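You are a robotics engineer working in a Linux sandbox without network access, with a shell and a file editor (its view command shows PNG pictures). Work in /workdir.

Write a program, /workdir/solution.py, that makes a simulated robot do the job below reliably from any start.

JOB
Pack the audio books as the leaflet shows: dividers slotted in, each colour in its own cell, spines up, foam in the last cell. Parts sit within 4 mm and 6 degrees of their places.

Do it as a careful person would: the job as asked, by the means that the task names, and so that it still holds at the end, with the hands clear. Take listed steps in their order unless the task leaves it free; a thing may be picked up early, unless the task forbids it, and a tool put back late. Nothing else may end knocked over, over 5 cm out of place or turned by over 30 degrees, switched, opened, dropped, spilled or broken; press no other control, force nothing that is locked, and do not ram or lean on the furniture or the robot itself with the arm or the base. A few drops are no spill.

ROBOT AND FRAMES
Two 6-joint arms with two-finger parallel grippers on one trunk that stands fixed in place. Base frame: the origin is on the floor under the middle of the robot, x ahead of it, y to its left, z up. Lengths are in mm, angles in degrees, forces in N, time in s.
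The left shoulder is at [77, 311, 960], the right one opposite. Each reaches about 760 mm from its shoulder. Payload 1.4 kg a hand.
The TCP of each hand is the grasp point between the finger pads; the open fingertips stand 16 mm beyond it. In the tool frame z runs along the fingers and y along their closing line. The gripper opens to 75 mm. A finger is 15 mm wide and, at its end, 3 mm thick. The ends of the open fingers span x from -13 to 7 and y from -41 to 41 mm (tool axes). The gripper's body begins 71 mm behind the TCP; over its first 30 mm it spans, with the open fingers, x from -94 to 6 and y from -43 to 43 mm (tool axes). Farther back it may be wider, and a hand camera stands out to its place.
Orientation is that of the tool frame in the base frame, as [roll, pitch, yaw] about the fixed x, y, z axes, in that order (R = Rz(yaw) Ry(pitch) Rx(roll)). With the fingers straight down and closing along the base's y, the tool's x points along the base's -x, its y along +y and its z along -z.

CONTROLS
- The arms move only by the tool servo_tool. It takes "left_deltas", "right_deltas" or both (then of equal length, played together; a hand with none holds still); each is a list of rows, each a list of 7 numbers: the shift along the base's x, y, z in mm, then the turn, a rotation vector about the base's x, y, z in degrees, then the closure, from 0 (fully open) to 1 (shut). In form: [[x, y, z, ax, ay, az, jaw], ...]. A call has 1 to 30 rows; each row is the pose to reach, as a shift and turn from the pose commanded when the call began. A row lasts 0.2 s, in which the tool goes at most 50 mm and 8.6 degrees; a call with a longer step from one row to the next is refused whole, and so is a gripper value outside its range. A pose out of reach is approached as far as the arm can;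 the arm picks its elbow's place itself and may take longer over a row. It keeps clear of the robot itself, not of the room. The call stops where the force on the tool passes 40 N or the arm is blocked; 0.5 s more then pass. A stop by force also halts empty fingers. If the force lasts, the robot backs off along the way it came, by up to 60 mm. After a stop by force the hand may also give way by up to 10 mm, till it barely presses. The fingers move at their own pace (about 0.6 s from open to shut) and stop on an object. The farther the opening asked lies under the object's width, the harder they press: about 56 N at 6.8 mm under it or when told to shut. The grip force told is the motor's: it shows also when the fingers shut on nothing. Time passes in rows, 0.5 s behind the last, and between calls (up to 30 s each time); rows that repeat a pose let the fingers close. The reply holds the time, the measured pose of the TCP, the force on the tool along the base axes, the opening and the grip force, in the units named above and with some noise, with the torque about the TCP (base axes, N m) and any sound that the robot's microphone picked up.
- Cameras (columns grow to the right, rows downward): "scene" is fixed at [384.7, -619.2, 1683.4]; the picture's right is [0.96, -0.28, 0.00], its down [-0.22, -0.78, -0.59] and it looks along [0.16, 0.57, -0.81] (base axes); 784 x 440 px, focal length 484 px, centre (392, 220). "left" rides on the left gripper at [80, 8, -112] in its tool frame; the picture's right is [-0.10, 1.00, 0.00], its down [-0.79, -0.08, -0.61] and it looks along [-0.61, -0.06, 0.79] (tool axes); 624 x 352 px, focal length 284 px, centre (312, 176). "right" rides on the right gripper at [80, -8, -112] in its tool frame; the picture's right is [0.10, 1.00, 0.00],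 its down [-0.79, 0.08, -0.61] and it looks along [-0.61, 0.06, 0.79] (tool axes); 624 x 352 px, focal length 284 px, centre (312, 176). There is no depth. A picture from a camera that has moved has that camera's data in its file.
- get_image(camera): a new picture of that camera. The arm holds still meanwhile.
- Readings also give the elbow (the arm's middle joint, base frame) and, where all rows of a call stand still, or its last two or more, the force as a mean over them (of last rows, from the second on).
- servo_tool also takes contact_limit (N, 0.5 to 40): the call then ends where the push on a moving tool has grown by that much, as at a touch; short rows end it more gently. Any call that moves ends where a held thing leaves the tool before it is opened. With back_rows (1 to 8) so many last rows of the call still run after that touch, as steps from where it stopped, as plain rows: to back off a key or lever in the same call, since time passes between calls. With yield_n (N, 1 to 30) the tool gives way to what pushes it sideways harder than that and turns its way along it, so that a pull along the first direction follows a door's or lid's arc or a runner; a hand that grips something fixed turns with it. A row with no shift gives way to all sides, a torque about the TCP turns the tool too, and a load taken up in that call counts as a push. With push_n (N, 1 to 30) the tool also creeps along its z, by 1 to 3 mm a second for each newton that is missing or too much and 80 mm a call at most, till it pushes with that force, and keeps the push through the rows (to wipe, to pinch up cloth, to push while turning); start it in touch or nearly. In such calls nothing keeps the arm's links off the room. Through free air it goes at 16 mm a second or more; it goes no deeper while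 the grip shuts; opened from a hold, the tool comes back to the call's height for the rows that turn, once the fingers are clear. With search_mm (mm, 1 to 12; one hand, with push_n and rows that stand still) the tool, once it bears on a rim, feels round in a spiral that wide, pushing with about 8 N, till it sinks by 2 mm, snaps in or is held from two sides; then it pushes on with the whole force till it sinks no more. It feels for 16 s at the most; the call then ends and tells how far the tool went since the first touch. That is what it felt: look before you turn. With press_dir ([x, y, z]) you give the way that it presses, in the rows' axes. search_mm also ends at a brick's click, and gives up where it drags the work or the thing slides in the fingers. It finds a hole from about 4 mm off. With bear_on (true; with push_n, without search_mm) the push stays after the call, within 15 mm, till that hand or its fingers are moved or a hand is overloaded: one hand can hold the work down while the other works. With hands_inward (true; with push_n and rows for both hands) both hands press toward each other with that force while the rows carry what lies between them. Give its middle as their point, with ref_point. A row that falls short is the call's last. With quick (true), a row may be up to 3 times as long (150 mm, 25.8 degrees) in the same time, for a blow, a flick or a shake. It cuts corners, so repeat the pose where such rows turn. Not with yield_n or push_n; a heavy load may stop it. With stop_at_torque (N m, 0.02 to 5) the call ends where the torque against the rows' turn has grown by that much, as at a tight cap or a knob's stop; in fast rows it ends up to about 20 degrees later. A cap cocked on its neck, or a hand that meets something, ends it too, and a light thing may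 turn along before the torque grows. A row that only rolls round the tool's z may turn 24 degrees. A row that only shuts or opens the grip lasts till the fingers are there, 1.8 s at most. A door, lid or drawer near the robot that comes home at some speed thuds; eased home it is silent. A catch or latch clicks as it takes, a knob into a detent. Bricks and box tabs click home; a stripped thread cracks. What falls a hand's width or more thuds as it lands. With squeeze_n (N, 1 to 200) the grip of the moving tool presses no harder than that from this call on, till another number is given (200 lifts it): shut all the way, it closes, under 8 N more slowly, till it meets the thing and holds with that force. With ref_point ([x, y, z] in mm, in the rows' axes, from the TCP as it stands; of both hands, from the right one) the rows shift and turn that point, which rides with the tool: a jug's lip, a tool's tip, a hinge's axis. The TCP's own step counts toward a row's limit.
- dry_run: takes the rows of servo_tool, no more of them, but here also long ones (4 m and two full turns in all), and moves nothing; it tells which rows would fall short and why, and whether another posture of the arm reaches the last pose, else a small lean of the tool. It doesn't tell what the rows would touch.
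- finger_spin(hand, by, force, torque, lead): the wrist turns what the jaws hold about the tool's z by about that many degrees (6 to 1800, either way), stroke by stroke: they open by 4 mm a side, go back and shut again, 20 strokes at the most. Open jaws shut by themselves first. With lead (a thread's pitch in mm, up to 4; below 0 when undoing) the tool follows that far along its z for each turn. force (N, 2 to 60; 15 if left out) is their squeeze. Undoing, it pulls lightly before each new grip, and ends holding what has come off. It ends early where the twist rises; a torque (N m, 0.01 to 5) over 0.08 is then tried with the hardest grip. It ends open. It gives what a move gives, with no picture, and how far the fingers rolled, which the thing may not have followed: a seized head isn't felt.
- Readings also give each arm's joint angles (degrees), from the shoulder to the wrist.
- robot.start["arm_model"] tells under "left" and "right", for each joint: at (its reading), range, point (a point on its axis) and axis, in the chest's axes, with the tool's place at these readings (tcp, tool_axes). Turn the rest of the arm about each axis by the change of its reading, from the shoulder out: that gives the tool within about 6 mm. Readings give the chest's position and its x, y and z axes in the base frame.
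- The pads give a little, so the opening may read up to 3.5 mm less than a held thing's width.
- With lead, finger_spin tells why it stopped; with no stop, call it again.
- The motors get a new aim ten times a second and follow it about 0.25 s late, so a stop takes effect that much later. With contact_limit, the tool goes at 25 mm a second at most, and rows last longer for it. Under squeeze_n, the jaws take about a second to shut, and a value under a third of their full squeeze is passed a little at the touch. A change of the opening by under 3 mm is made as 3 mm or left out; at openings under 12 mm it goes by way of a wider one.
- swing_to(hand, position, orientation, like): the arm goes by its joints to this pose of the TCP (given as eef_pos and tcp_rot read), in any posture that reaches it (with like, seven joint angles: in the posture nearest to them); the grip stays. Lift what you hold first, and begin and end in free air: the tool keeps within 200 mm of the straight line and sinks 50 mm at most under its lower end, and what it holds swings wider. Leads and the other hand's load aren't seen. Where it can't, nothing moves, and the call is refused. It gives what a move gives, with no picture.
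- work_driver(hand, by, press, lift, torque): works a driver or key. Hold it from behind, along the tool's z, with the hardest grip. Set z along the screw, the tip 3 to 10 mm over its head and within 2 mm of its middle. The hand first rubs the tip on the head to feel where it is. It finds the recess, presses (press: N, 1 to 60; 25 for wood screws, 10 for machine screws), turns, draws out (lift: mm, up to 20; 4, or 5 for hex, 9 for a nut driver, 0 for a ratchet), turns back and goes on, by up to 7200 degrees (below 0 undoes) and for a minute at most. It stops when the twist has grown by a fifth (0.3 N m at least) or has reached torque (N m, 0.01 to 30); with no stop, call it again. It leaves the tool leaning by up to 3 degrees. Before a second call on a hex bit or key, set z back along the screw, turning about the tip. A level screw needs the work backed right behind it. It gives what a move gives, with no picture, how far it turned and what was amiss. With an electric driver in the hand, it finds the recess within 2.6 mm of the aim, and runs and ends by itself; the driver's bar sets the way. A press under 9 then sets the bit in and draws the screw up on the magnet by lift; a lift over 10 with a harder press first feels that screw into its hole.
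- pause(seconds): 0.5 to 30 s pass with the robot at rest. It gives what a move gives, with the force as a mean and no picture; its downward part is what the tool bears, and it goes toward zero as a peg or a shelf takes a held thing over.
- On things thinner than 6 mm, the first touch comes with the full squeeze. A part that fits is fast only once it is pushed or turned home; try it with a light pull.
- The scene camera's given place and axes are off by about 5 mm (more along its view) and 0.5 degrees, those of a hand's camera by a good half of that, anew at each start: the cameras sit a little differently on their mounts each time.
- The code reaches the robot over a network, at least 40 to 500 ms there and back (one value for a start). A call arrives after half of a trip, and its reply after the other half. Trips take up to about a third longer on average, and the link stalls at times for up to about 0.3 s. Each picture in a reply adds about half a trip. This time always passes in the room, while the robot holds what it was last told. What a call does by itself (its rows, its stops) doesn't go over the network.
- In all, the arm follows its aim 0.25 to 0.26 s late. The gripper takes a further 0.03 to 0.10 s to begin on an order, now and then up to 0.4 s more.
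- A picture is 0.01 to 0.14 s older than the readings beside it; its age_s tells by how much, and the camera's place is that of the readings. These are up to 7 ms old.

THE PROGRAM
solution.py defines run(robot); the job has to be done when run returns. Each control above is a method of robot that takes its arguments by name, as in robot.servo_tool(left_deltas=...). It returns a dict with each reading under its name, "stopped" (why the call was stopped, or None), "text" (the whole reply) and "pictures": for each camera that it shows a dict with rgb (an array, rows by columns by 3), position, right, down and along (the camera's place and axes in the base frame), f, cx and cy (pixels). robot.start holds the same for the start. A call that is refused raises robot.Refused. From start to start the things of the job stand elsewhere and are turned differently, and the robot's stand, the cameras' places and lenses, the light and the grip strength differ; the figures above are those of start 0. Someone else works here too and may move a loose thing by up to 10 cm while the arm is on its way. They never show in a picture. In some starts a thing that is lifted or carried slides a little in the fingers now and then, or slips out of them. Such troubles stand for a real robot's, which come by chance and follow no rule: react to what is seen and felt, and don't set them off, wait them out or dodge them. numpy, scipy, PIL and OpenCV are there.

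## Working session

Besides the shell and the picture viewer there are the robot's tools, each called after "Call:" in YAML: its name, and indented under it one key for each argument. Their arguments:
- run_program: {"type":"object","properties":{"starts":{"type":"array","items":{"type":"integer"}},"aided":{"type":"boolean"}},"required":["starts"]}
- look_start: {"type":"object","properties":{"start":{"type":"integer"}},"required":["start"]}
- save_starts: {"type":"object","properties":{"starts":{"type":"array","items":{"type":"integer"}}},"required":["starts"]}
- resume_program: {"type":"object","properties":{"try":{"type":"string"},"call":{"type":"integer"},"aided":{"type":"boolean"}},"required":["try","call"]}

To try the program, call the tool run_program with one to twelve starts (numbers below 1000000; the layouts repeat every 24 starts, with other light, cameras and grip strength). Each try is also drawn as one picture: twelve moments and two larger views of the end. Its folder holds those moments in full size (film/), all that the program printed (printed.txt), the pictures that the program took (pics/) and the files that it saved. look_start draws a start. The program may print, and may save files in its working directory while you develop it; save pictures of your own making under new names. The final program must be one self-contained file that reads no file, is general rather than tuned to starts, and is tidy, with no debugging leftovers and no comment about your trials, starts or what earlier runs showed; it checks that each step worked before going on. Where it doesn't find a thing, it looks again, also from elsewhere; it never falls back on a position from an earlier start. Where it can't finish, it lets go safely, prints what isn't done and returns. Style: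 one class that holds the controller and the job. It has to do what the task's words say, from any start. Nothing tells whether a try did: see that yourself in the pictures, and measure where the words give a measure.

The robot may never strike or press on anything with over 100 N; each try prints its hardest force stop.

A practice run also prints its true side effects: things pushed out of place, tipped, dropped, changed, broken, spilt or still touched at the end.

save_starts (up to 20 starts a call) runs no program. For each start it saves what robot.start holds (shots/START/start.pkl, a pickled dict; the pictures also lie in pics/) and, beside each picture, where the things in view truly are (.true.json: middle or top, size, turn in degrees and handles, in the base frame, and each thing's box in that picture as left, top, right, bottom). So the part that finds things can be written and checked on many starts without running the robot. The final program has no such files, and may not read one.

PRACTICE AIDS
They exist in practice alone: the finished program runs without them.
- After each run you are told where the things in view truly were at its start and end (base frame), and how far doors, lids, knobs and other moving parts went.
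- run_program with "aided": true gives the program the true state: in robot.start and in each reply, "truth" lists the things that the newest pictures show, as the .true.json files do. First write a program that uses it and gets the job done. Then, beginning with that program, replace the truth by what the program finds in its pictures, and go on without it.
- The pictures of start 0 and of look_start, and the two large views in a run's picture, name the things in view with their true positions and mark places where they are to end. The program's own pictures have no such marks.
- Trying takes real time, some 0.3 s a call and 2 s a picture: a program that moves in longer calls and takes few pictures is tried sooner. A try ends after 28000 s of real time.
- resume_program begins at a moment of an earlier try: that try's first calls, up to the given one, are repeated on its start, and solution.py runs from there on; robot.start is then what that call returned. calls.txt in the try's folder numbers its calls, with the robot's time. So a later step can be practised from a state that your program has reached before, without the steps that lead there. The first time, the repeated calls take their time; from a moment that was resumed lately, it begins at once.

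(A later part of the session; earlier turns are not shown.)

```bash
cd /workdir && ls src && cat src/h_job.py
```

```text
a_head.py
b_core.py
c_survey.py
c_tsearch.py
d_move.py
e_box.py
f_take.py
g_put.py
h_job.py
z_dev.py
    # ------------------------------------------------------------ the job

    def stages(self):
        """Gives each part its place in the box, and returns the leaflet's steps as lists of parts."""
        comb = [part for part in self.parts if part.kind == "comb"]
        crosses = sorted((part for part in self.parts if part.kind == "cross"), key=lambda part: -self.ground(part)[1])
        for part, y in zip(comb + crosses, (0, PITCH, 0, -PITCH)):
            part.cell = part.spot = np.array([0, y])
        contents = []
        for row, x in ((BACK_ROW, 58), (FRONT_ROW, -58)):
            for colour, y in zip(row, PITCH * np.array([1.5, 0.5, -0.5, -1.5])):
                for part in self.parts:
                    if part.colour == colour:
                        part.cell = part.spot = -self.label_side * np.array([x, y])
                        contents.append(part)
        return comb, crosses, contents[:-1], contents[-1:]

    def mates(self, part):
        """The other cassette of the same colour, if it is in its place."""
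        return [other for other in self.parts if other is not part and other.colour == part.colour
                and other.kind == "cassette" and self.sits(other)]

    def choose_spot(self, part):
        """The cassettes of a pair are set against the two sides of their cell.

        The lanes tell how far beside its spot a part passes the tops of its neighbours, and the rim.
        """
        side, lanes = self.label_side * (part.kind == "cassette"), np.array([-5, -5])
        for mate in self.mates(part):
            side, lanes = np.sign(part.cell[1] - self.relative(mate, self.box)[1, 3]), np.array([0, -3.3])
        part.spot, part.lanes = part.cell + (0, 10.3 * side), side * lanes

    def pack(self, part):
        """Takes a part from wherever it is to its place, and checks that it sits there."""
        self.empty_hands(keep=part)
        self.bring_box(leeway=(30, 35, 10))
        self.choose_spot(part)
        if part.lost:
            self.search(part)
        if not self.sits(part):
            self.fetch(part)
            arm = part.parent
            self.put_in(part)
            self.let_go(part)
            if not (part.lost or self.sits(part)):
                self.press(part, arm)
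        if not self.sits(part):
            self.lose(part)
            raise Trouble(f"the {part.name} doesn't sit in its place")
        if part.kind in DIVIDERS:
            # The grooves place a seated divider more exactly than the pictures do.
            self.reset(part, self.box, self.goal(part), (0.6, 0.5, 0.3, 0.8, 0.1, 0.2))

    def pack_stage(self, parts):
        """Packs these parts. One that fails waits for the others; what is in its cell is then looked at again."""
        for _ in range(4):
            for part in sorted(parts, key=lambda part: not part.lost):
                try:
                    if not self.sits(part):
                        self.persist(self.pack, part, tries=10 if part.kind in DIVIDERS else 4)
                except Trouble as trouble:
                    print("Left for later:", trouble)
                    if part.parent in self.arms:
                        for mate in self.mates(part):
                            self.lose(mate)
                    self.free_hands()
        if not all(map(self.sits, parts)):
            raise Trouble("a step of the leaflet can't be finished")

    def check_contents(self):
        """Looks at the packed box from two sides. What isn't seen in its place is lost."""
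        self.find_holders()
        parts = [part for part in self.parts if part.kind not in DIVIDERS]
        matches = np.zeros(len(parts))
        for arm in self.arms:
            self.park(self.other(arm))
            view = self.look_at(arm, self.ground(self.box), distance=270)
            self.check(view, self.box)
            for number, part in enumerate(parts):
                self.loosen(part, (0.5, 0.5, 2, 1, 1, 0.2))
                matches[number] = np.fmax(matches[number], self.fit(view, [part]))
        for part, match in zip(parts, matches):
            if match < 0.3 or not self.sits(part):
                self.lose(part)

    def empty_hands(self, keep=None):
        for arm in self.arms:
            if self.load(arm) not in (None, keep):
                self.find_holders()
                self.set_down(self.load(arm))

    def clear_hands(self):
        self.back_off()
        self.empty_hands()

    def free_hands(self):
        """Takes the hands clear and sets down what they hold: where there is no better place, on the box."""
        try:
            self.persist(self.clear_hands)
        except Trouble as trouble:
            print("Letting go on the box:", trouble)
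            for arm in filter(self.load, self.arms):
                self.persist(self.unload, arm)

    def run(self):
        try:
            self.persist(self.survey)
            with contextlib.suppress(Trouble):
                self.persist(self.seek_foam, tries=2)
            self.persist(self.read_label, tries=6)
            stages = self.stages()
            for parts in stages:
                self.pack_stage(parts)
            self.persist(self.check_contents)
            for parts in stages[2:]:
                self.pack_stage(parts)
        except Trouble as trouble:
            print("Stopping:", trouble)
        try:
            self.free_hands()
            for arm in self.arms:
                self.persist(self.park, arm)
        except Trouble as trouble:
            print("The hands aren't clear:", trouble)
        missing = [part.name for part in self.parts if not self.sits(part)]
        if missing or not self.parts:
            print("Not packed:", ", ".join(missing) or "everything")
        else:
            print("The box is packed.")


def run(robot):
    Packer(robot).run()
```

```bash
cd /workdir && cat src/g_put.py
```

```text
    # ------------------------------------------------------------ putting parts in

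    def goal(self, part, arm=None):
        """A part's place in the box. The comb's x axis points away from the hand that packs it."""
        turn = -90 * (arm or self.arms[0]).side if part.kind == "comb" else 0
        return pose((*part.spot, FLOOR), (0, 0, turn))

    def way_in(self, part, arm):
        """The poses in the box that a part goes through.

        It comes slanting, so that its near lower corner enters first. Then that corner is
        drawn against the near side and the part is levelled, which brings the far corner in.
        """
        half, rim, tall = SIZES[part.kind][0] / 2, RIM - FLOOR, SIZES["cassette"][2]
        upper, lower = part.lanes

        def at(inward, aside, height, slant):
            return self.goal(part, arm) @ pose((inward - half, aside, height), (0, -slant, 0)) @ pose((half, 0, 0))

        if part.kind in DIVIDERS:
            slant = np.degrees(9 / half)
            return Record(over=at(1, 0, rim + 30, slant), aim=at(1, 0, rim + 4, slant), across=0.5,
                          corner=[at(1, 0, rim - 9, slant)],
                          level=[at(-1.5, 0, rim - 9, slant), at(-1.5, 0, rim - 13, 0)])
        return Record(over=at(5, upper, tall + 34, 8), aim=at(5, upper, tall + 5, 8), across=1.0,
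                      corner=[at(5, upper, tall - 5, 8), at(5, lower, rim + 6, 8), at(5, lower, rim - 12, 8)],
                      level=[at(-4, lower, rim - 12, 8), at(-4, lower, rim - 22, 0)])

    def hand_for(self, part, place):
        """The hand's pose that brings the part it holds to this place in the box."""
        return self.frame(self.box) @ place @ self.relative(part.parent, part)

    def depths(self, part):
        """How far the near and the far end of a part's lower edge are below the box's rim."""
        half = SIZES[part.kind][0] / 2
        return RIM - apply(self.relative(part, self.box), [(-half, 0, 0), (half, 0, 0)])[:, 2]

    def views_of_box(self, arm):
        """Measures the box from the side and with the working hand's camera, and returns both views.

        If the second doesn't agree, the arm's errors may have been learned on a wrongly placed rack.
        """
        self.loosen(self.box, STANDING * 0.5)
        side, own = self.snap(self.other(arm).camera), self.snap(arm.camera)
        self.check(side, self.box)
        if self.fit(own, self.family(self.box)) < MATCH:
            doubts = [(arm, 0.7 * self.ARM_SPREAD)] + [(rack, STANDING * 8) for rack in self.racks]
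            self.fit_loosely(own, self.family(self.box), doubts, least=0.58)
        return side, own

    def watch(self, part, slide=2.0):
        """Measures the box and the part in the hand. The view that shows more of the part is used first."""
        side, own = self.views_of_box(part.parent)
        for view in (side, own) if part.kind == "cross" else (own, side):
            self.measure_load(part, view, slide)
            slide = 0

    def measure_load(self, part, view, slide=1.0):
        """Fits a held part, which may have slid between the fingers by about this much."""
        hand = self.relative(part.parent, part)
        across = np.abs(hand[:3, 1])
        play = np.r_[1.02 - across, 0.03 + 0.8 * across]
        self.loosen(part, slide * play, hand[:3, 3])
        match = self.fit(view, [part])
        if match < MATCH:
            match = self.fit_loosely(view, [part], [(part, 8 * play, hand[:3, 3])])
        if match < MATCH + 0.04 and view.camera.parent is not part.parent:
            match = self.fit_loosely(view, [part], [(part, np.repeat((6, 18), 3) * play, hand[:3, 3])], least=0.5)
        return match

    def put_in(self, part):
        arm, divider = part.parent, part.kind in DIVIDERS
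        way = self.way_in(part, arm)

        def follow(places, pace=4.0):
            self.glide(arm, [self.hand_for(part, place) for place in places], pace)

        def corner():
            return apply(self.relative(part, arm), (-SIZES[part.kind][0] / 2, 0, 0))

        self.stand_by(self.other(arm), part)
        # A cross divider passes the cassettes askew, as it would be out of reach if it fell between their rows.
        passing = part.kind == "cross" and abs(self.relative(arm, self.box)[1, 3]) > 200
        self.travel(arm, self.hand_for(part, way.over), askew=-25 * arm.side * passing)
        self.stand_by(self.other(arm), part)
        self.watch(part)
        if not self.well_held(part):
            raise Trouble(f"the {part.name} has slid between the fingers")
        self.settle(arm, self.hand_for(part, way.aim), way.across, 1.5, corner())
        follow(way.corner)
        if self.depths(part)[0] < 4.5:
            self.wiggle(arm, corner(), 3, 0, 7)
        self.watch(part, slide=1.0)
        if self.depths(part)[0] < 4:
            self.loosen(part, (5, 0, 0, 0, 0, 0))
            raise Trouble(f"the {part.name} caught on the rim")
        follow(way.level, pace=3)
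        self.watch(part, slide=1.0)
        if divider and self.depths(part).min() < 6:
            self.wiggle(arm, corner(), 1, 1.2, 6)
            self.watch(part, slide=1.0)
        if self.depths(part).min() < (5 if divider else 10):
            raise Trouble(f"the far end of the {part.name} doesn't go in")
        self.lower(part)

    def lower(self, part):
        """Lowers a part as far as the fingers have room, and works it free where it catches."""
        arm, place = part.parent, self.goal(part, part.parent) @ pose((0, 0, 1))
        tips = apply(place @ self.relative(arm, part), hand_hulls(0)[0])[:, 2].min()
        if part.kind not in DIVIDERS:
            hemmed = any(other.kind not in DIVIDERS and self.sits(other)
                         and np.all(np.abs(other.spot - part.spot) < 35) for other in self.parts)
            level = FLOOR + SIZES["cassette"][2] if hemmed else RIM
            place = moved(place, (0, 0, max(level + 7 - tips, 0)))
        for _ in range(3):
            if self.glide(arm, [self.hand_for(part, place)]) < 4:
                break
            self.wiggle(arm, np.zeros(3), 2.5, 0.5, 6)
        self.watch(part, slide=1.0)
        if RIM - place[2, 3] - self.depths(part).min() > 14:
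            raise Trouble(f"the {part.name} doesn't go down")

    def let_go(self, part):
        arm = part.parent
        self.reset(part, self.box, self.goal(part, arm), np.zeros(6))
        self.set_jaws(arm, max(SIZES[part.kind][1] + 8, 16))
        self.rise(arm, 60)
        self.inspect(part, arm)

    def inspect(self, part, arm):
        """Measures how a part sits in the box. One whose end rests on the rim is lost."""
        goal, half = self.goal(part, arm), SIZES[part.kind][0] / 2
        self.reset(part, self.box, goal, (1, 1, 2.5, 1.5, 1.5, 0.4))
        side, own = self.views_of_box(arm)
        seated = [self.fit(view, [part], least=np.inf) for view in (side, own)]
        kept, tilted = (self.mean.copy(), self.covariance.copy()), []
        for end in (-1, 1):
            turn = (0, end * np.degrees(np.arcsin((RIM - FLOOR) / 2 / half)), 0)
            self.reset(part, self.box, goal @ pose((end * half, 0, 0), turn) @ pose((-end * half, 0, 0)),
                       (4, 1, 3, 1.5, 3, 0.4))
            tilted.append(self.fit(side, [part], least=np.inf))
        part.place, (self.mean, self.covariance), part.match = goal, kept, np.fmax(*seated)
        if not part.match > 0.3 or np.fmax(*tilted) > max(seated[0], 0.35) + 0.12:
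            self.lose(part)

    def sits(self, part):
        """Whether a part is in its place, whichever of its ends points where. A cassette may be on either side."""
        if part.lost or part.spot is None or part.parent in self.arms:
            return False
        place, middle = self.relative(part, self.box), (0, 0, SIZES[part.kind][2] / 2)
        miss = np.abs(apply(place, middle) - middle - (*part.cell, FLOOR)) - (0, 9.4 * (part.kind == "cassette"), 0)
        turn = (inverse(self.goal(part)) @ place)[:3, :3]
        return min(abs(turn[0, 0]), turn[2, 2]) > np.cos(np.radians(7)) and np.all(np.abs(miss) < (4, 3.8, 5.5))

    def press(self, part, arm):
        """Pushes on the top of a part with the shut fingers."""
        for along, tilt in SPOTS[part.kind]:
            top = hand_pose((along / 2, 0, SIZES[part.kind][2] + finger_drop(tilt)), 0, tilt)
            hand = self.frame(self.box) @ self.goal(part, arm) @ top
            if self.reaches(arm, moved(hand, (0, 0, 45))):
                break
        self.travel(arm, moved(hand, (0, 0, 45)), 4)
        self.settle(arm, moved(hand, (0, 0, 28)), 1.5, 3)
        self.glide(arm, [moved(hand, (0, 0, -8))], pace=3)
        self.rise(arm, 60)
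        self.inspect(part, arm)
```

```bash
cd /workdir && cat src/b_core.py
```

```text
class Packer:
    """The controller and the job."""

    def __init__(self, robot):
        self.robot = robot
        self.random = np.random.default_rng(0)
        self.mean, self.covariance = np.zeros(0), np.zeros((0, 0))
        self.things, self.parts, self.racks = [], [], []
        self.box = self.foam = self.label_side = None
        self.certain = self.add_states(np.zeros(6))
        self.arms = [self.make_arm(name, side) for name, side in (("left", 1), ("right", -1))]
        self.scene = self.make_camera("scene", None, [6, 6, 8, 0.5, 0.5, 0.5])
        self.prior = self.mean.copy(), self.covariance.copy()

    # ------------------------------------------------------------ the filter

    def add_states(self, spread):
        known = len(self.mean)
        self.mean = np.r_[self.mean, np.zeros(len(spread))]
        self.covariance = np.pad(self.covariance, (0, len(spread)))
        self.covariance[known:, known:] = np.diag(np.square(spread))
        return np.arange(known, len(self.mean))

    def add_thing(self, kind, shape, parent, place, spread):
        thing = Record(kind=kind, name=kind, shape=shape, parent=parent, place=place, match=0.0, least=MATCH,
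                       lost=False, states=self.add_states(spread))
        self.things.append(thing)
        return thing

    def frame(self, thing, mean=None):
        """The true pose of a thing, camera or hand in the base frame."""
        mean = self.mean if mean is None else mean
        if thing is None:
            return np.eye(4)
        error = mean[thing.states]
        if thing.kind == "arm":
            return self.true_pose(thing, thing.angles, thing.reading, error)
        return self.frame(thing.parent, mean) @ thing.place @ pose(error[:3], error[3:])

    def sensitivity(self, thing, known):
        """How a frame moves, along its own axes, with each state; known is a cache."""
        if thing is None:
            return np.zeros((6, len(self.mean)))
        if id(thing) not in known:
            back = inverse(self.frame(thing))
            rows = self.carried(back @ self.frame(thing.parent), self.sensitivity(thing.parent, known))
            if thing.kind == "arm":
                for state in thing.states:
                    mean = self.mean.copy()
                    mean[state] += 0.1
                    rows[:, state] = twist(back @ self.frame(thing, mean)) / 0.1
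            else:
                rows[:, thing.states] = np.eye(6)
            known[id(thing)] = rows
        return known[id(thing)]

    @staticmethod
    def carried(matrix, rows):
        """Small motions of a frame, seen in another frame in which the first has this pose."""
        turn = matrix[:3, :3] @ rows[3:]
        return np.vstack([matrix[:3, :3] @ rows[:3] + np.cross(matrix[:3, 3], np.radians(turn).T).T, turn])

    def relative(self, thing, base, mean=None):
        return inverse(self.frame(base, mean)) @ self.frame(thing, mean)

    def relative_sensitivity(self, thing, base, known):
        return (self.sensitivity(thing, known)
                - self.carried(self.relative(base, thing), self.sensitivity(base, known)))

    def attach(self, thing, parent):
        """From now on the thing rides with this parent."""
        change = np.eye(len(self.mean))
        change[thing.states] = self.relative_sensitivity(thing, parent, {})
        self.covariance = change @ self.covariance @ change.T
        thing.place, thing.parent = self.relative(thing, parent), parent
        self.mean[thing.states] = 0

    def reframe(self, thing, change):
        """Describes a symmetrical thing in another of its frames."""
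        error, rates = self.mean[thing.states], self.carried(inverse(change), np.eye(6))
        thing.place = thing.place @ pose(error[:3], error[3:]) @ change
        self.mean[thing.states] = 0
        self.covariance[thing.states] = rates @ self.covariance[thing.states]
        self.covariance[:, thing.states] = self.covariance[:, thing.states] @ rates.T

    def loosen(self, thing, spread, pivot=(0, 0, 0)):
        """Allows for an unseen shift of a thing and a turn about this point of it, or for all of an arm's errors."""
        states, noise = thing.states[-len(spread):], np.diag(np.asarray(spread, float))
        noise[-6:] = self.carried(pose(pivot), noise[-6:])
        self.covariance[np.ix_(states, states)] += noise @ noise.T

    def reset(self, thing, parent, place, spread, axes=slice(None)):
        """Gives a thing a new place and forgets what was known about these axes of it."""
        thing.parent, thing.place, thing.lost = parent, place, False
        self.mean[thing.states] = 0
        self.covariance[thing.states[axes]] = 0
        self.covariance[:, thing.states[axes]] = 0
        self.loosen(thing, spread)

    def lose(self, thing):
        """Notes that a thing isn't where it was thought to be."""
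        self.reset(thing, None, self.frame(thing), np.zeros(6))
        thing.lost = True

    def known(self):
        return [thing for thing in self.things if not thing.lost and not (thing.parent and thing.parent.lost)]

    def standing(self):
        return [thing for thing in self.known() if thing.parent not in self.arms]

    def family(self, parent):
        return [parent] + [part for part in self.parts if part.parent is parent]

    def load(self, arm):
        return next((thing for thing in self.things if thing.parent is arm), None)

    def ground(self, thing):
        """A thing's x, y and heading."""
        matrix = self.frame(thing)
        return np.array([*matrix[:2, 3], heading(matrix)])

    # ------------------------------------------------------------ the arms

    # Spread of an arm's errors: joint zeros, joint gains, sag under gravity, shift and
    # lean of its base, and a remainder at the hand that changes with the posture.
    ARM_SPREAD = np.r_[[1, 1, 1, 3, 3, 3], [0.25] * 6, [0.4] * 3, [8, 8, 8, 0.3, 0.3],
                       [0.9] * 3, [0.18] * 3]

    def make_arm(self, name, side):
        start = self.robot.start
        model = start["arm_model"][name]
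        chest = np.eye(4)
        chest[:3, :3], chest[:3, 3] = np.transpose(start["chest axes"]), start["chest position"]
        home = np.eye(4)
        home[:3, :3], home[:3, 3] = np.transpose(model["tool_axes"]), model["tcp"]
        limits = np.array(model["range"])
        joints = np.flatnonzero(limits[:, 1] > limits[:, 0])
        axes = np.array(model["axis"])[joints] @ chest[:3, :3].T
        arm = Record(kind="arm", name=name, side=side, parent=None, lost=False, joints=joints,
                     limits=limits[joints], zero=np.array(model["at"])[joints], home=chest @ home,
                     pivots=apply(chest, np.array(model["point"])[joints]),
                     axes=axes / np.linalg.norm(axes, axis=1)[:, None],
                     states=self.add_states(self.ARM_SPREAD), trim=np.zeros(6), held=0.0)
        self.take_reading(arm, start)
        arm.command, arm.opening, arm.seen_at = arm.reading, arm.width, arm.angles
        arm.camera = self.make_camera(name, arm, [2.5, 2.5, 2.5, 0.3, 0.3, 0.3])
        return arm

    @staticmethod
    def take_reading(arm, reply):
        arm.reading = np.eye(4)
        arm.reading[:3, :3] = Rotation.from_euler("xyz", reply[arm.name + "_tcp_rot"], degrees=True).as_matrix()
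        arm.reading[:3, 3] = reply[arm.name + "_eef_pos"]
        arm.posture = list(reply[arm.name + "_joint angles"])
        arm.angles = np.array(arm.posture)[arm.joints]
        arm.width = reply[arm.name + "_gripper_width"]

    @staticmethod
    def chain(arm, angles):
        """The hand's nominal pose and the joints' pivots and axes at these angles."""
        matrix, pivots, axes = np.eye(4), np.empty((6, 3)), np.empty((6, 3))
        for k, angle in enumerate(angles - arm.zero):
            pivots[k], axes[k] = apply(matrix, arm.pivots[k]), matrix[:3, :3] @ arm.axes[k]
            step = pose(turn=arm.axes[k] * angle)
            step[:3, 3] = arm.pivots[k] - step[:3, :3] @ arm.pivots[k]
            matrix = matrix @ step
        return matrix @ arm.home, pivots, axes

    def jacobian(self, arm, angles):
        """The hand's shift and turn for a degree of each joint."""
        hand, pivots, axes = self.chain(arm, angles)
        return np.vstack([np.radians(np.cross(axes, hand[:3, 3] - pivots).T), axes.T])

    def true_pose(self, arm, angles, reading, error):
        nominal, pivots, axes = self.chain(arm, angles)
        levers = apply(nominal, (-30, 0, -100)) - pivots[1:4]
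        bend = error[:6] + error[6:12] * (angles - arm.zero) / 60
        bend[1:4] += error[12:15] * np.cross(axes[1:4], levers)[:, 2] / (400, 300, 100)
        base = pose(arm.pivots[0] + error[15:18], (*error[18:20], 0)) @ pose(-arm.pivots[0])
        return (base @ self.chain(arm, angles + bend)[0] @ inverse(nominal) @ reading
                @ pose(error[20:23], error[23:]))

    def solve(self, arm, goal, angles=(0, 35, 85, 40, 90, 0)):
        """Joint angles for a nominal pose, and by how much they miss it."""
        angles, weights = np.array(angles, float), np.array([1, 1, 1, 3, 3, 3])
        for _ in range(25):
            miss = offset(self.chain(arm, angles)[0], goal) * weights
            if np.linalg.norm(miss) < 0.1:
                break
            rates = self.jacobian(arm, angles) * weights[:, None]
            step = np.linalg.solve(rates.T @ rates + 0.01 * np.eye(6), rates.T @ miss)
            step *= min(1, 35 / np.abs(step).max())
            angles = np.clip(angles + step, *arm.limits.T)
        return angles, np.linalg.norm(miss)

    def posture_for(self, arm, goal, rounds):
        """The pose as it will be read, the joint angles and their miss when the hand truly has this pose."""
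        reading = arm.reading @ inverse(self.frame(arm)) @ goal
        angles, miss = self.solve(arm, reading)
        for _ in range(rounds if miss < 30 else 0):
            reading = reading @ inverse(self.true_pose(arm, angles, reading, self.mean[arm.states])) @ goal
            angles, miss = self.solve(arm, reading, angles)
        return reading, angles, miss

    def as_read(self, arm, goal):
        """The reading to aim at for a true pose. The hand is tilted a little where the elbow would be stretched."""
        reading, angles, _ = self.posture_for(arm, goal, 2)
        for _ in range(4):
            if angles[2] > ELBOW:
                break
            reading = moved(reading, turn=np.cross((0, 0, 1), self.inward(arm, reading)))
            angles = self.solve(arm, reading)[0]
        return reading

    def joint_slack(self, arm, goal):
        """The degrees that the tightest joint has to spare at this true pose; below 0 it is out of reach."""
        _, angles, miss = self.posture_for(arm, goal, 1)
        return min(np.abs(arm.limits - angles[:, None]).min(), (angles[2] - ELBOW) / 2.2) - miss

    def slack(self, arm, goal):
        """The joints' slack, or less where the hand comes near the robot's body."""
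        points = apply(goal, np.vstack(hand_hulls(OPENING)))
        return min(self.joint_slack(arm, goal), np.max(points[:, ::2] - PLINTH, axis=1).min() / 2)

    def reaches(self, arm, goal, spare=6):
        return self.slack(arm, goal) > spare

    # ------------------------------------------------------------ seeing

    def make_camera(self, name, arm, spread):
        place = camera_pose(self.robot.start["pictures"][name])
        if arm is not None:
            place = inverse(arm.reading) @ place
        return Record(kind="camera", name=name, parent=arm, place=place, states=self.add_states(spread))

    def snap(self, camera):
        """Takes a picture and prepares it for fitting."""
        picture = self.robot.get_image(camera=camera.name)["pictures"][camera.name]
        if camera.parent is not None:
            self.renew_remainder(camera.parent, picture)
        view = Record(camera=camera, rgb=np.array(picture["rgb"], np.float32), focal=picture["f"],
                      centre=np.array([picture["cx"], picture["cy"]]) - 0.5)
        view.hidden = np.any([self.arm_mask(view, arm, self.frame(arm), arm.angles)
                              for arm in self.arms], axis=0)
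        return prepared(view)

    def renew_remainder(self, arm, picture):
        """The farther the arm has moved since its last picture, the less its remainder holds."""
        arm.reading = camera_pose(picture) @ inverse(arm.camera.place)
        kept = 0.98 * np.exp(-0.5 * np.sum((arm.angles - arm.seen_at) ** 2) / 30 ** 2)
        states, arm.seen_at = arm.states[-6:], arm.angles
        self.mean[states] *= kept
        self.covariance[states] *= kept
        self.covariance[:, states] *= kept
        self.covariance[states, states] += (1 - kept ** 2) * self.ARM_SPREAD[-6:] ** 2

    def arm_mask(self, view, arm, hand, angles):
        """The pixels that an arm may hide."""
        mask = np.zeros(view.rgb.shape[:2], np.uint8)
        hulls = hand_hulls(arm.width)
        if arm is view.camera.parent:
            del hulls[3:]
        else:
            links = np.vstack([apply(inverse(hand), self.chain(arm, angles)[1][1:5]), (-44, 0, -130)])
            hulls += [36 * CUBE + point for a, b in zip(links, links[1:]) for point in np.linspace(a, b, 7)]
        to_camera = inverse(self.frame(view.camera)) @ hand
        for hull in hulls:
            points = apply(to_camera, hull)
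            if points[:, 2].min() > 10:
                cv2.fillConvexPoly(mask, cv2.convexHull(project(view, points).astype(np.int32)), 1)
        return cv2.dilate(mask, np.ones((11, 11), np.uint8)) > 0

    def visible_edges(self, view, things, mean, alone=False):
        """Points on those edges of the things that the camera should see."""
        solids = {thing: (self.relative(thing, view.camera, mean), thing.shape)
                  for thing in things + ([] if alone else self.known())}
        columns = []
        for index, thing in enumerate(things):
            matrix = solids[thing][0]
            spacing = np.clip(4 * np.linalg.norm(matrix[:3, 3]) / view.focal, 2, 8)
            edges = edge_points(thing.shape, spacing)
            facing = ((apply(inverse(matrix), (0, 0, 0)) - edges.point) * edges.normals > 0).any(1)
            rough = (edges.point[:, 2] < 0.5) & (thing.parent is None)
            columns.append(np.c_[edges.point, edges.along, apply(matrix, edges.point),
                                 edges.along @ matrix[:3, :3].T, edges.edge + 1000 * index, rough][facing])
        rows = np.vstack(columns)
        pixels = project(view, rows[:, 6:9])
        tangents = project(view, rows[:, 6:9] + 0.1 * rows[:, 9:12]) - pixels
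        lengths = np.linalg.norm(tangents, axis=1)
        keep = ((rows[:, 8] > 25) & (lengths * rows[:, 8] > 0.025 * view.focal)
                & (pixels > 3).all(1) & (pixels < np.array(view.hidden.shape[::-1]) - 4).all(1))
        if not alone:
            keep &= ~look_up(view.hidden[None], pixels)
        rows, pixels, normals = rows[keep], pixels[keep], tangents[keep] / lengths[keep, None] @ [[0, 1], [-1, 0]]
        hits = [cast(np.zeros(3), np.c_[(pixels + k * normals - view.centre) / view.focal, np.ones(len(rows))],
                     list(solids.values())) for k in (-0.02, 0.02)]
        on = [(np.abs(depth - rows[:, 8]) < 0.5) & (solid == rows[:, 12] // 1000) for depth, solid, _ in hits]
        keep = ((on[0] | on[1]) & (np.minimum(hits[0][0], hits[1][0]) > rows[:, 8] - 0.5)
                & ~(on[0] & on[1] & (hits[0][2] == hits[1][2])))
        rows, crease = rows[keep], (on[0] & on[1])[keep]
        _, edge, counts = np.unique(rows[:, 12], return_inverse=True, return_counts=True)
        return Record(point=rows[:, :3], along=rows[:, 3:6], owner=(rows[:, 12] // 1000).astype(int),
                      count=counts[edge], rough=rows[:, 13] > 0, crease=crease,
                      weight=np.where(crease, 0.4, 0.7) / np.sqrt(counts[edge] + 4))

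    def edge_geometry(self, view, things, edges, mean):
        """Pixels and normals of edge points, and how they move with their thing."""
        matrices = np.array([self.relative(thing, view.camera, mean) for thing in things])[edges.owner]
        turns = matrices[:, :3, :3]
        points = np.einsum("nij,nj->ni", turns, edges.point) + matrices[:, :3, 3]
        depth = np.maximum(points[:, 2], 10)[:, None, None]
        rates = view.focal / depth * (turns[:, :2] - points[:, :2, None] / depth * turns[:, 2:])
        tangents = np.einsum("nij,nj->ni", rates, edges.along)
        normals = tangents / np.linalg.norm(tangents, axis=1)[:, None] @ [[0, 1], [-1, 0]]
        rates = np.concatenate([rates, np.radians(np.cross(edges.point[:, None], rates))], axis=2)
        return project(view, points), normals, rates, view.focal / depth[:, 0, 0]

    def fit(self, view, things, least=MATCH):
        """Fits the things' edges to a picture and learns from it if enough of them match.

        Returns the share that matches; it is not a number if the things are out of sight.
        """
        for thing in things:
            thing.match = np.nan
        edges = self.visible_edges(view, things, self.mean)
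        if len(edges.point) < 20:
            return np.nan
        values, vectors = np.linalg.eigh(self.covariance)
        root, known = vectors * np.sqrt(np.maximum(values, 0)), {}
        motions = np.vstack([self.relative_sensitivity(thing, view.camera, known) for thing in things]) @ root
        basis = np.linalg.svd(motions, full_matrices=False)[2].T
        problem = Record(view=view, things=things, root=root @ basis,
                         motions=(motions @ basis).reshape(len(things), 6, -1))
        results = [self.refine(problem, guess) for guess in self.guesses(problem, edges)]
        result = max(results, key=lambda result: result.score)
        if result.match >= least:
            shrink = np.eye(len(result.guess)) - np.linalg.inv(result.information)
            self.mean = self.mean + problem.root @ result.guess
            self.covariance = self.covariance - problem.root @ shrink @ problem.root.T
        for thing, match in zip(things, result.matches):
            thing.match = match
        return result.match

    def fit_loosely(self, view, things, doubts, least=MATCH + 0.04):
        """Fits with more room for some things, given as the arguments of loosen. The room goes if it fails."""
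        covariance = self.covariance.copy()
        for doubt in doubts:
            self.loosen(*doubt)
        match = self.fit(view, things, least)
        if not match >= least:
            self.covariance = covariance
        return match

    def recognise(self, view, things):
        """Fits standing things. If they don't match, the arm or the box may be farther off than thought.

        Returns whether they are about where they should be, or out of sight.
        """
        least = min(thing.least for thing in things)
        match = self.fit(view, things, least)
        if match < least:
            doubts = [(self.box, STANDING * 6)]
            if view.camera.parent:
                doubts.append((view.camera.parent, (4, 4, 4, 1.2, 1.2, 1.2)))
            self.fit_loosely(view, self.standing(), doubts)
            match = self.fit(view, things, least=np.inf)
        return not match < least - 0.05

    def guesses(self, problem, edges):
        """The few best starting points for a fit, out of many drawn from what is known so far."""
        view = problem.view
        pixels, normals, rates, _ = self.edge_geometry(view, problem.things, edges, self.mean)
        chosen = self.random.permutation(len(pixels))[:350]
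        rates = rates[chosen] @ problem.motions[edges.owner[chosen]]
        pixels, normals = pixels[chosen].astype(np.float32), normals[chosen]
        weights = (edges.weight[chosen] * len(edges.weight) / len(chosen)).astype(np.float32)
        across = np.einsum("ni,nij->nj", normals, rates) / np.sqrt(len(chosen))
        _, spread, axes = np.linalg.svd(across, full_matrices=False)
        used = np.clip(np.sum(spread > 0.3), 1, 8)
        spread, axes, layers = spread[:used], axes[:used], direction_layer(normals)
        rates = (rates @ axes.T).reshape(-1, used).T.astype(np.float32)

        def score(maps, draws):
            shifted = (pixels + (part.astype(np.float32) @ rates).reshape(len(part), -1, 2)
                       for part in np.array_split(draws, len(draws) // 500 + 1))
            return (np.concatenate([look_up(maps, part, layers) @ weights for part in shifted])
                    - 0.3 * np.sum(draws ** 2, axis=1))

        count = int(np.clip(30 * np.prod(1 + spread / 1.5), 300, 16000))
        draws = np.vstack([np.zeros(used), 1.3 * self.random.normal(size=(count, used))])
        draws = draws[np.argsort(-score(view.coarse, draws))[:40 if count > 2000 else 12]]
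        for maps, step in zip([view.coarse] * 4 + [view.fine] * 5, (2, 1.5, 1.5, 1, 1, 1, 0.7, 0.5, 0.4)):
            noise = self.random.normal(size=(len(draws), 24, used)) * np.minimum(0.7 * step / spread, 0.5)
            noise[:, 0] = 0
            trials = draws[:, None] + noise
            scores = score(maps, trials.reshape(-1, used)).reshape(len(draws), -1)
            draws = trials[np.arange(len(draws)), scores.argmax(1)]
        best = []
        for draw in draws[np.argsort(-scores.max(1))]:
            if all(np.linalg.norm((draw - other) * spread) > 1.5 for other in best):
                best.append(draw)
        return [draw @ axes for draw in best[:3]]

    def refine(self, problem, guess):
        """Robust least squares on the distances between the model's edges and the picture's."""
        view, things = problem.view, problem.things
        for round_, reach in enumerate((2.5, 2.0, 1.5, 1.2)):
            mean = self.mean + problem.root @ guess
            if round_ == 0:
                edges = self.visible_edges(view, things, mean)
                if len(edges.point) < 20:
                    return Record(score=-np.inf, match=0.0, matches=[0.0] * len(things))
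            pixels, normals, rates, scale = self.edge_geometry(view, things, edges, mean)
            gaps, clarity = nearest_edges(view.features, pixels, normals, reach)
            rates = np.einsum("ni,nij->nj", np.einsum("ni,nij->nj", normals, rates), problem.motions[edges.owner])
            bias = (0.15 if view.camera.parent else 0.5) ** 2 + (np.where(edges.rough, 1.5, 0.15) * scale) ** 2
            trust = clarity / (0.3 ** 2 + 0.5 * edges.count * bias)
            step = np.zeros_like(guess)
            for _ in range(4):
                weights = trust / (1 + ((gaps - rates @ step) / (0.6 * reach)) ** 2) ** 2
                information = rates.T @ (rates * weights[:, None]) + np.eye(len(guess))
                step = np.linalg.solve(information, rates.T @ (weights * gaps) - guess)
            guess, gaps = guess + step, gaps - rates @ step
        agreement = clarity * np.exp(-0.5 * (gaps / 0.6) ** 2)
        counted = edges.weight * ~edges.rough
        sums, totals = (np.bincount(edges.owner, terms, len(things)) for terms in (agreement * counted, counted))
        return Record(guess=guess, information=information,
                      score=sums.sum() - 0.3 * guess @ guess, match=sums.sum() / max(totals.sum(), 1e-6),
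                      matches=np.where(totals > 1, sums / np.maximum(totals, 1), np.nan))

    def sweep(self, view, thing, xs, ys, yaws, tint=None):
        """Scores of a thing standing at each of a grid of places: by edges, and by its colour."""
        grid = np.array([(x, y, 0) for x in xs for y in ys], float)
        middle, scores = grid.mean(0), []
        to_camera = inverse(self.frame(view.camera))
        shifts = ((grid - middle) @ to_camera[:3, :3].T).astype(np.float32)[:, None]
        low, high = corners(thing.shape)[[0, -1]]
        inside = low + (high - low) * self.random.uniform(0.05, 0.95, (60, 3))
        kept = thing.parent, thing.place
        for yaw in yaws:
            thing.parent, thing.place = None, pose(middle + (0, 0, TABLE), (0, 0, yaw))
            edges = self.visible_edges(view, [thing], self.mean, alone=True)
            normals = self.edge_geometry(view, [thing], edges, self.mean)[1]
            chosen = self.random.permutation(len(normals))[:160]
            matrix = self.relative(thing, view.camera)
            pixels = project(view, apply(matrix, edges.point[chosen]).astype(np.float32) + shifts)
            weights = np.where(edges.crease[chosen], 0.5, 1)
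            score = look_up(view.coarse, pixels, direction_layer(normals[chosen])) @ weights / weights.sum()
            if tint is not None:
                score += look_up(tint[None], project(view, apply(matrix, inside) + shifts)).mean(1)
            scores.append(score)
        thing.parent, thing.place = kept
        places = [(*point[:2], yaw) for yaw in yaws for point in grid]
        return np.array(places), np.concatenate(scores)
```

```bash
cd /workdir && ls runs | tail -8; cat src/z_dev.py; grep -n "white" runs/055_start544*/printed.txt | cut -c1-220 | head -40
```

```text
053_start550
053_start551
054_start538
054_start543
054_start544
054_start551
055_start544
055_start547


# ---- dev hooks
import pickle,sys,types,time,os,traceback,gzip
np.set_printoptions(precision=1,suppress=True,linewidth=200)
_m=types.ModuleType('packer_rec');sys.modules['packer_rec']=_m;_m.Record=Record;Record.__module__='packer_rec'
_n=[0,0,0];_snap=Packer.snap;_fit=Packer.fit;_refine=Packer.refine;_last=[]
def _snap2(self,camera):
    v=_snap(self,camera);_n[0]+=1;v.id=_n[0];return v
def _refine2(self,*a):
    r=_refine(self,*a);_last.append(r);return r
def _save(view):
    if not hasattr(view,'saved'):
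        view.saved=1;cv2.imwrite(f'view{view.id:03d}.png',np.dstack([view.rgb[...,::-1].astype(np.uint8),255-view.hidden.astype(np.uint8)]))
    return Record(**{k_:v for k_,v in view.__dict__.items() if k_ in('camera','focal','centre','id','eye')})
def _st(self): return {k_:v for k_,v in self.__dict__.items() if k_!='robot'}
def _fit2(self,view,things,*a,**k):
    _n[1]+=1
    with gzip.open(f'fit{_n[1]:03d}.pkl','wb',1) as f: pickle.dump((_st(self),_save(view),things,a,k),f)
    _last.clear();m=_fit(self,view,things,*a,**k);r=max(_last,key=lambda r:r.score) if _last else None
    print(f'      fit {_n[1]} view {view.id} {view.camera.name} {things[0].kind}x{len(things)} m={m:.2f}',f'z={np.linalg.norm(r.guess):.1f}' if hasattr(r,'guess') else '')
    return m
Packer.snap=_snap2;Packer.fit=_fit2;Packer.refine=_refine2
def _after(name,text):
    old=getattr(Packer,name)
    def new(self,*a,**k):
        r=old(self,*a,**k);t=text(self,r,*a,**k)
        if t: print(t)
        return r
    setattr(Packer,name,new)
def _held(s,arm):
    p=s.load(arm)
    if p is None or p is s.box: return ''
    h=SIZES[p.kind][0]/2;return ' '.join(map(str,apply(s.relative(p,s.box),[(-h,0,0),(h,0,0)])))
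_after('watch',lambda s,r,p,**k:f'   seen {_held(s,p.parent)} in hand {twist(s.relative(p.parent,p))} #{s.robot.n}')
for _w in('settle','wiggle','glide','shift'): _after(_w,lambda s,r,arm,*a,_w=_w,**k:_held(s,arm) and f'   {_w} {_held(s,arm)} #{s.robot.n}')
_after('inspect',lambda s,r,p,arm:f'INSPECT {p.name} m={p.match:.2f} {twist(inverse(s.goal(p,arm))@s.relative(p,s.box))} {s.sits(p)} #{s.robot.n}')
def _opt(r): return f'{r.arm.name} at={r.hand[:3,3]} tilt={np.degrees(np.arcsin(r.hand[0,2])):.0f} lean={r.lean} roll={r.roll} open={r.opening:.0f} serves={r.serves} cost={r.cost:.0f}'
_after('choose_grip',lambda s,r,p:f'GRIP {p.name} '+(f'{_opt(r)} #{s.robot.n}' if r else 'none'))
_after('hand_over',lambda s,r,p:f'HANDOVER {p.name} {_opt(p.grip)} #{s.robot.n}')
_after('regrip',lambda s,r,p:f'REGRIP {p.name} {_opt(p.grip)} #{s.robot.n}')
_after('set_down',lambda s,r,p:f'SETDOWN {p.name} {twist(s.frame(p))} #{s.robot.n}')
_after('check_contents',lambda s,r:'FINAL '+' | '.join(f'{p.colour[:3]} {p.match:.2f} {int(p.lost)} {twist(inverse(s.goal(p))@s.relative(p,s.box))[:3]}' for p in s.parts))
_after('drag',lambda s,r,p:f'DRAG {r} {p.name} to {twist(s.frame(p))[:3]} #{s.robot.n}')
_after('close',lambda s,r,arm,*a:f'   closed {r}')
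_after('wall_grip',lambda s,r,poses:'WALL none' if r is None else f'WALL {r[0].name} {twist(r[1])} {r[2]}/{len(poses)} from {s.ground(s.box)} #{s.robot.n}')
_after('read_label',lambda s,r:f'LABEL {s.label_side} box {s.ground(s.box)} #{s.robot.n}')
_after('survey',lambda s,r:f'SURVEY box {s.ground(s.box)} foam {s.ground(s.foam)} {s.foam.match:.2f} '+' '.join(p.colour[:3] for p in s.parts))
_after('place_holder',lambda s,r,v,t,*a,**k:f'   place {t.name} {s.ground(t)} {t.lost}')
_after('locate',lambda s,r,p,*a:f'FOUND {r>SIZES[p.kind][0]} {r:.0f} {p.name} {twist(s.frame(p))} m={p.match:.2f}')
_drive=Packer.drive
def _drive2(s,arm,aims,pace=40.,rest=1):
    r=_drive(s,arm,aims,pace,rest)
    if sys._getframe(1).f_code.co_name=='settle': print('      try',twist(inverse(aims[-1])@arm.reading),arm.trim)
    return r
Packer.drive=_drive2
def _dump(s,r,part,centre):
    _n[2]+=1
    with gzip.open(f'search{_n[2]:02d}.pkl','wb',1) as f: pickle.dump((_st(s),[_save(v) for v in r],part,centre,s.robot.truth),f)
    return f'SEARCH {_n[2]} {part.name} {centre}'
_after('search_views',_dump)
class _Tap:
    def __init__(s,r): s.r=r;s.start=r.start;s.Refused=r.Refused;s.n=0;s.truth=None
    def __getattr__(s,name):
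        def call(**k):
            rep=getattr(s.r,name)(**k);s.n+=1;s.truth=rep.get('truth',s.truth)
            if name=='get_image' and 'truth' in rep: open('truth.txt','a').write(repr((s.n,k['camera'],rep['truth']))+'\n')
            if name=='servo_tool':
                odd=[l for l in rep['text'].split('\n') if not l.startswith(('clock','left_','right_','chest','stops so far')) and 'allow a turn' not in l]
                if odd or rep['stopped']: print('   !! call',s.n,rep['clock'],' | '.join(odd)[:170],[rep[a+'_eef_pos'] for a in('left','right') if a+'_deltas' in k])
            return rep
        return call
def _main(P): P.run()
#EXTRA
def run(robot):
    with open('log.txt','w',buffering=1) as f:
        old=sys.stdout;sys.stdout=f
        try: _main(Packer(_Tap(robot)))
        except Exception: traceback.print_exc(file=f)
        finally: sys.stdout=old
```

```bash
cd /workdir && grep -v "^      " runs/055_start544/log.txt | grep -v "^   [sgwc]" | cut -c1-200 | tail -60
```

```text
SEARCH 6 white cassette [ 488.6 -215.4    0.4]
FOUND False 53 white cassette [ 408.4 -225.5  763.1   42.1    1.    -0.7] m=0.34
SEARCH 7 white cassette [449.9  22.    1.7]
FOUND False 106 white cassette [ 613.7  -19.9  895.2 -160.7  -33.5   -6.5] m=0.11
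SEARCH 8 white cassette [677.3 372.7   0.2]
FOUND True 208 white cassette [445.4 419.9 760.4  21.9   2.8   4.9] m=nan
GRIP white cassette left at=[-20.    0.   69.5] tilt=24 lean=0 roll=0 open=36 serves=True cost=24 #622
Trying again: the white cassette isn't where it was
SEARCH 9 white cassette [445.5 418.9 760.1]
FOUND False 56 white cassette [362.3 418.2 748.6  -7.1 -11.5  89. ] m=0.31
SEARCH 10 white cassette [445.5 418.9 760.1]
FOUND False 105 white cassette [360.4 382.4 752.7   6.4  -9.8 -88.9] m=0.37
SEARCH 11 white cassette [487.4 372.7   0.2]
FOUND False 66 white cassette [363.9 339.2 759.1   4.6  -4.  -90.3] m=nan
SEARCH 12 white cassette [ 488.2 -214.2    0.1]
FOUND False 76 white cassette [ 407.5 -248.3  767.1   94.6    0.2    0.6] m=0.42
SEARCH 13 white cassette [449.8  21.8   1.6]
FOUND True 204 white cassette [473.3 -90.9 828.2 -90.3  -2.2   1.5] m=0.30
GRIP white cassette right at=[ 0.   0.  18.3] tilt=16 lean=0 roll=90 open=75 serves=False cost=303 #662
Trying again: the white cassette slipped out of the fingers
SEARCH 14 white cassette [505.5 -74.9 884.5]
FOUND False -38 white cassette [432.9 -35.6 838.1   6.7  29.9  54.9] m=0.11
SEARCH 15 white cassette [505.5 -74.9 884.5]
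FOUND False 39 white cassette [ 347.7 -187.   749.8   18.1   23.    89.8] m=nan
SEARCH 16 white cassette [487.4 372.7   0.2]
FOUND False -3 white cassette [363.5 379.8 761.9  -1.8  -1.7  90.6] m=nan
SEARCH 17 white cassette [ 488.2 -214.1    0.2]
FOUND False -17 white cassette [ 350.4 -241.5  760.3   24.7  -13.3   81.9] m=nan
SEARCH 18 white cassette [449.7  21.7   1.6]
FOUND True 115 white cassette [ 599.8  -19.4  898.1 -161.4  -33.8   -9.1] m=0.14
SEARCH 19 white cassette [677.4 372.7   0.2]
FOUND True 126 white cassette [464.4 363.1 766.6 -26.2   6.2  14.6] m=nan
SEARCH 20 white cassette [ 678.2 -214.1    0.2]
FOUND False 9 white cassette [ 899.1 -365.8  762.9  -74.3  -16.6   52.4] m=nan
SEARCH 21 white cassette [639.7  21.7   1.6]
FOUND False 72 white cassette [736.2  48.7 748.  -35.  -33.6  85.2] m=0.01
SEARCH 22 white cassette [505.5 -74.9 884.5]
FOUND False 72 white cassette [460.5 -68.9 826.3 -18.6 -16.9  92.8] m=0.15
Left for later: the white cassette isn't found
SEARCH 23 white cassette [505.5 -74.9 884.5]
FOUND False -95 white cassette [470.8 -45.2 824.  -17.1  -9.8  66.8] m=0.05
SEARCH 24 white cassette [505.5 -74.9 884.5]
FOUND False -26 white cassette [ 381.7 -197.3  762.1   33.    -4.2    6.7] m=nan
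SEARCH 25 white cassette [487.4 372.7   0.2]
FOUND False 5 white cassette [347.4 373.8 757.8   1.3  13.8  89.7] m=nan
SEARCH 26 white cassette [ 488.1 -214.1    0.2]
FOUND False 77 white cassette [ 348.9 -219.9  748.9    6.1    4.6   89.4] m=nan
SEARCH 27 white cassette [449.6  21.8   1.6]
FOUND True 118 white cassette [ 412.4 -106.5  818.8   62.8   62.2   79.9] m=0.21
SEARCH 28 white cassette [677.4 372.7   0.2]
FOUND False 58 white cassette [467.4 440.3 762.3 -13.5  -8.7 -23.2] m=nan
SEARCH 29 white cassette [ 678.1 -214.1    0.2]
FOUND False -49 white cassette [ 915.  -361.6  756.   -63.9  -29.9   65.1] m=nan
SEARCH 30 white cassette [639.6  21.8   1.6]
FOUND False 76 white cassette [735.8  57.  749.4 -35.5 -31.1  84.3] m=0.00
SEARCH 31 white cassette [505.5 -74.9 884.5]
FOUND False -40 white cassette [504.9  -0.  823.9  76.3  -0.6  -2.5] m=0.17
Left for later: the white cassette isn't found
Stopping: a step of the leaflet can't be finished
Not packed: white cassette, foam
```

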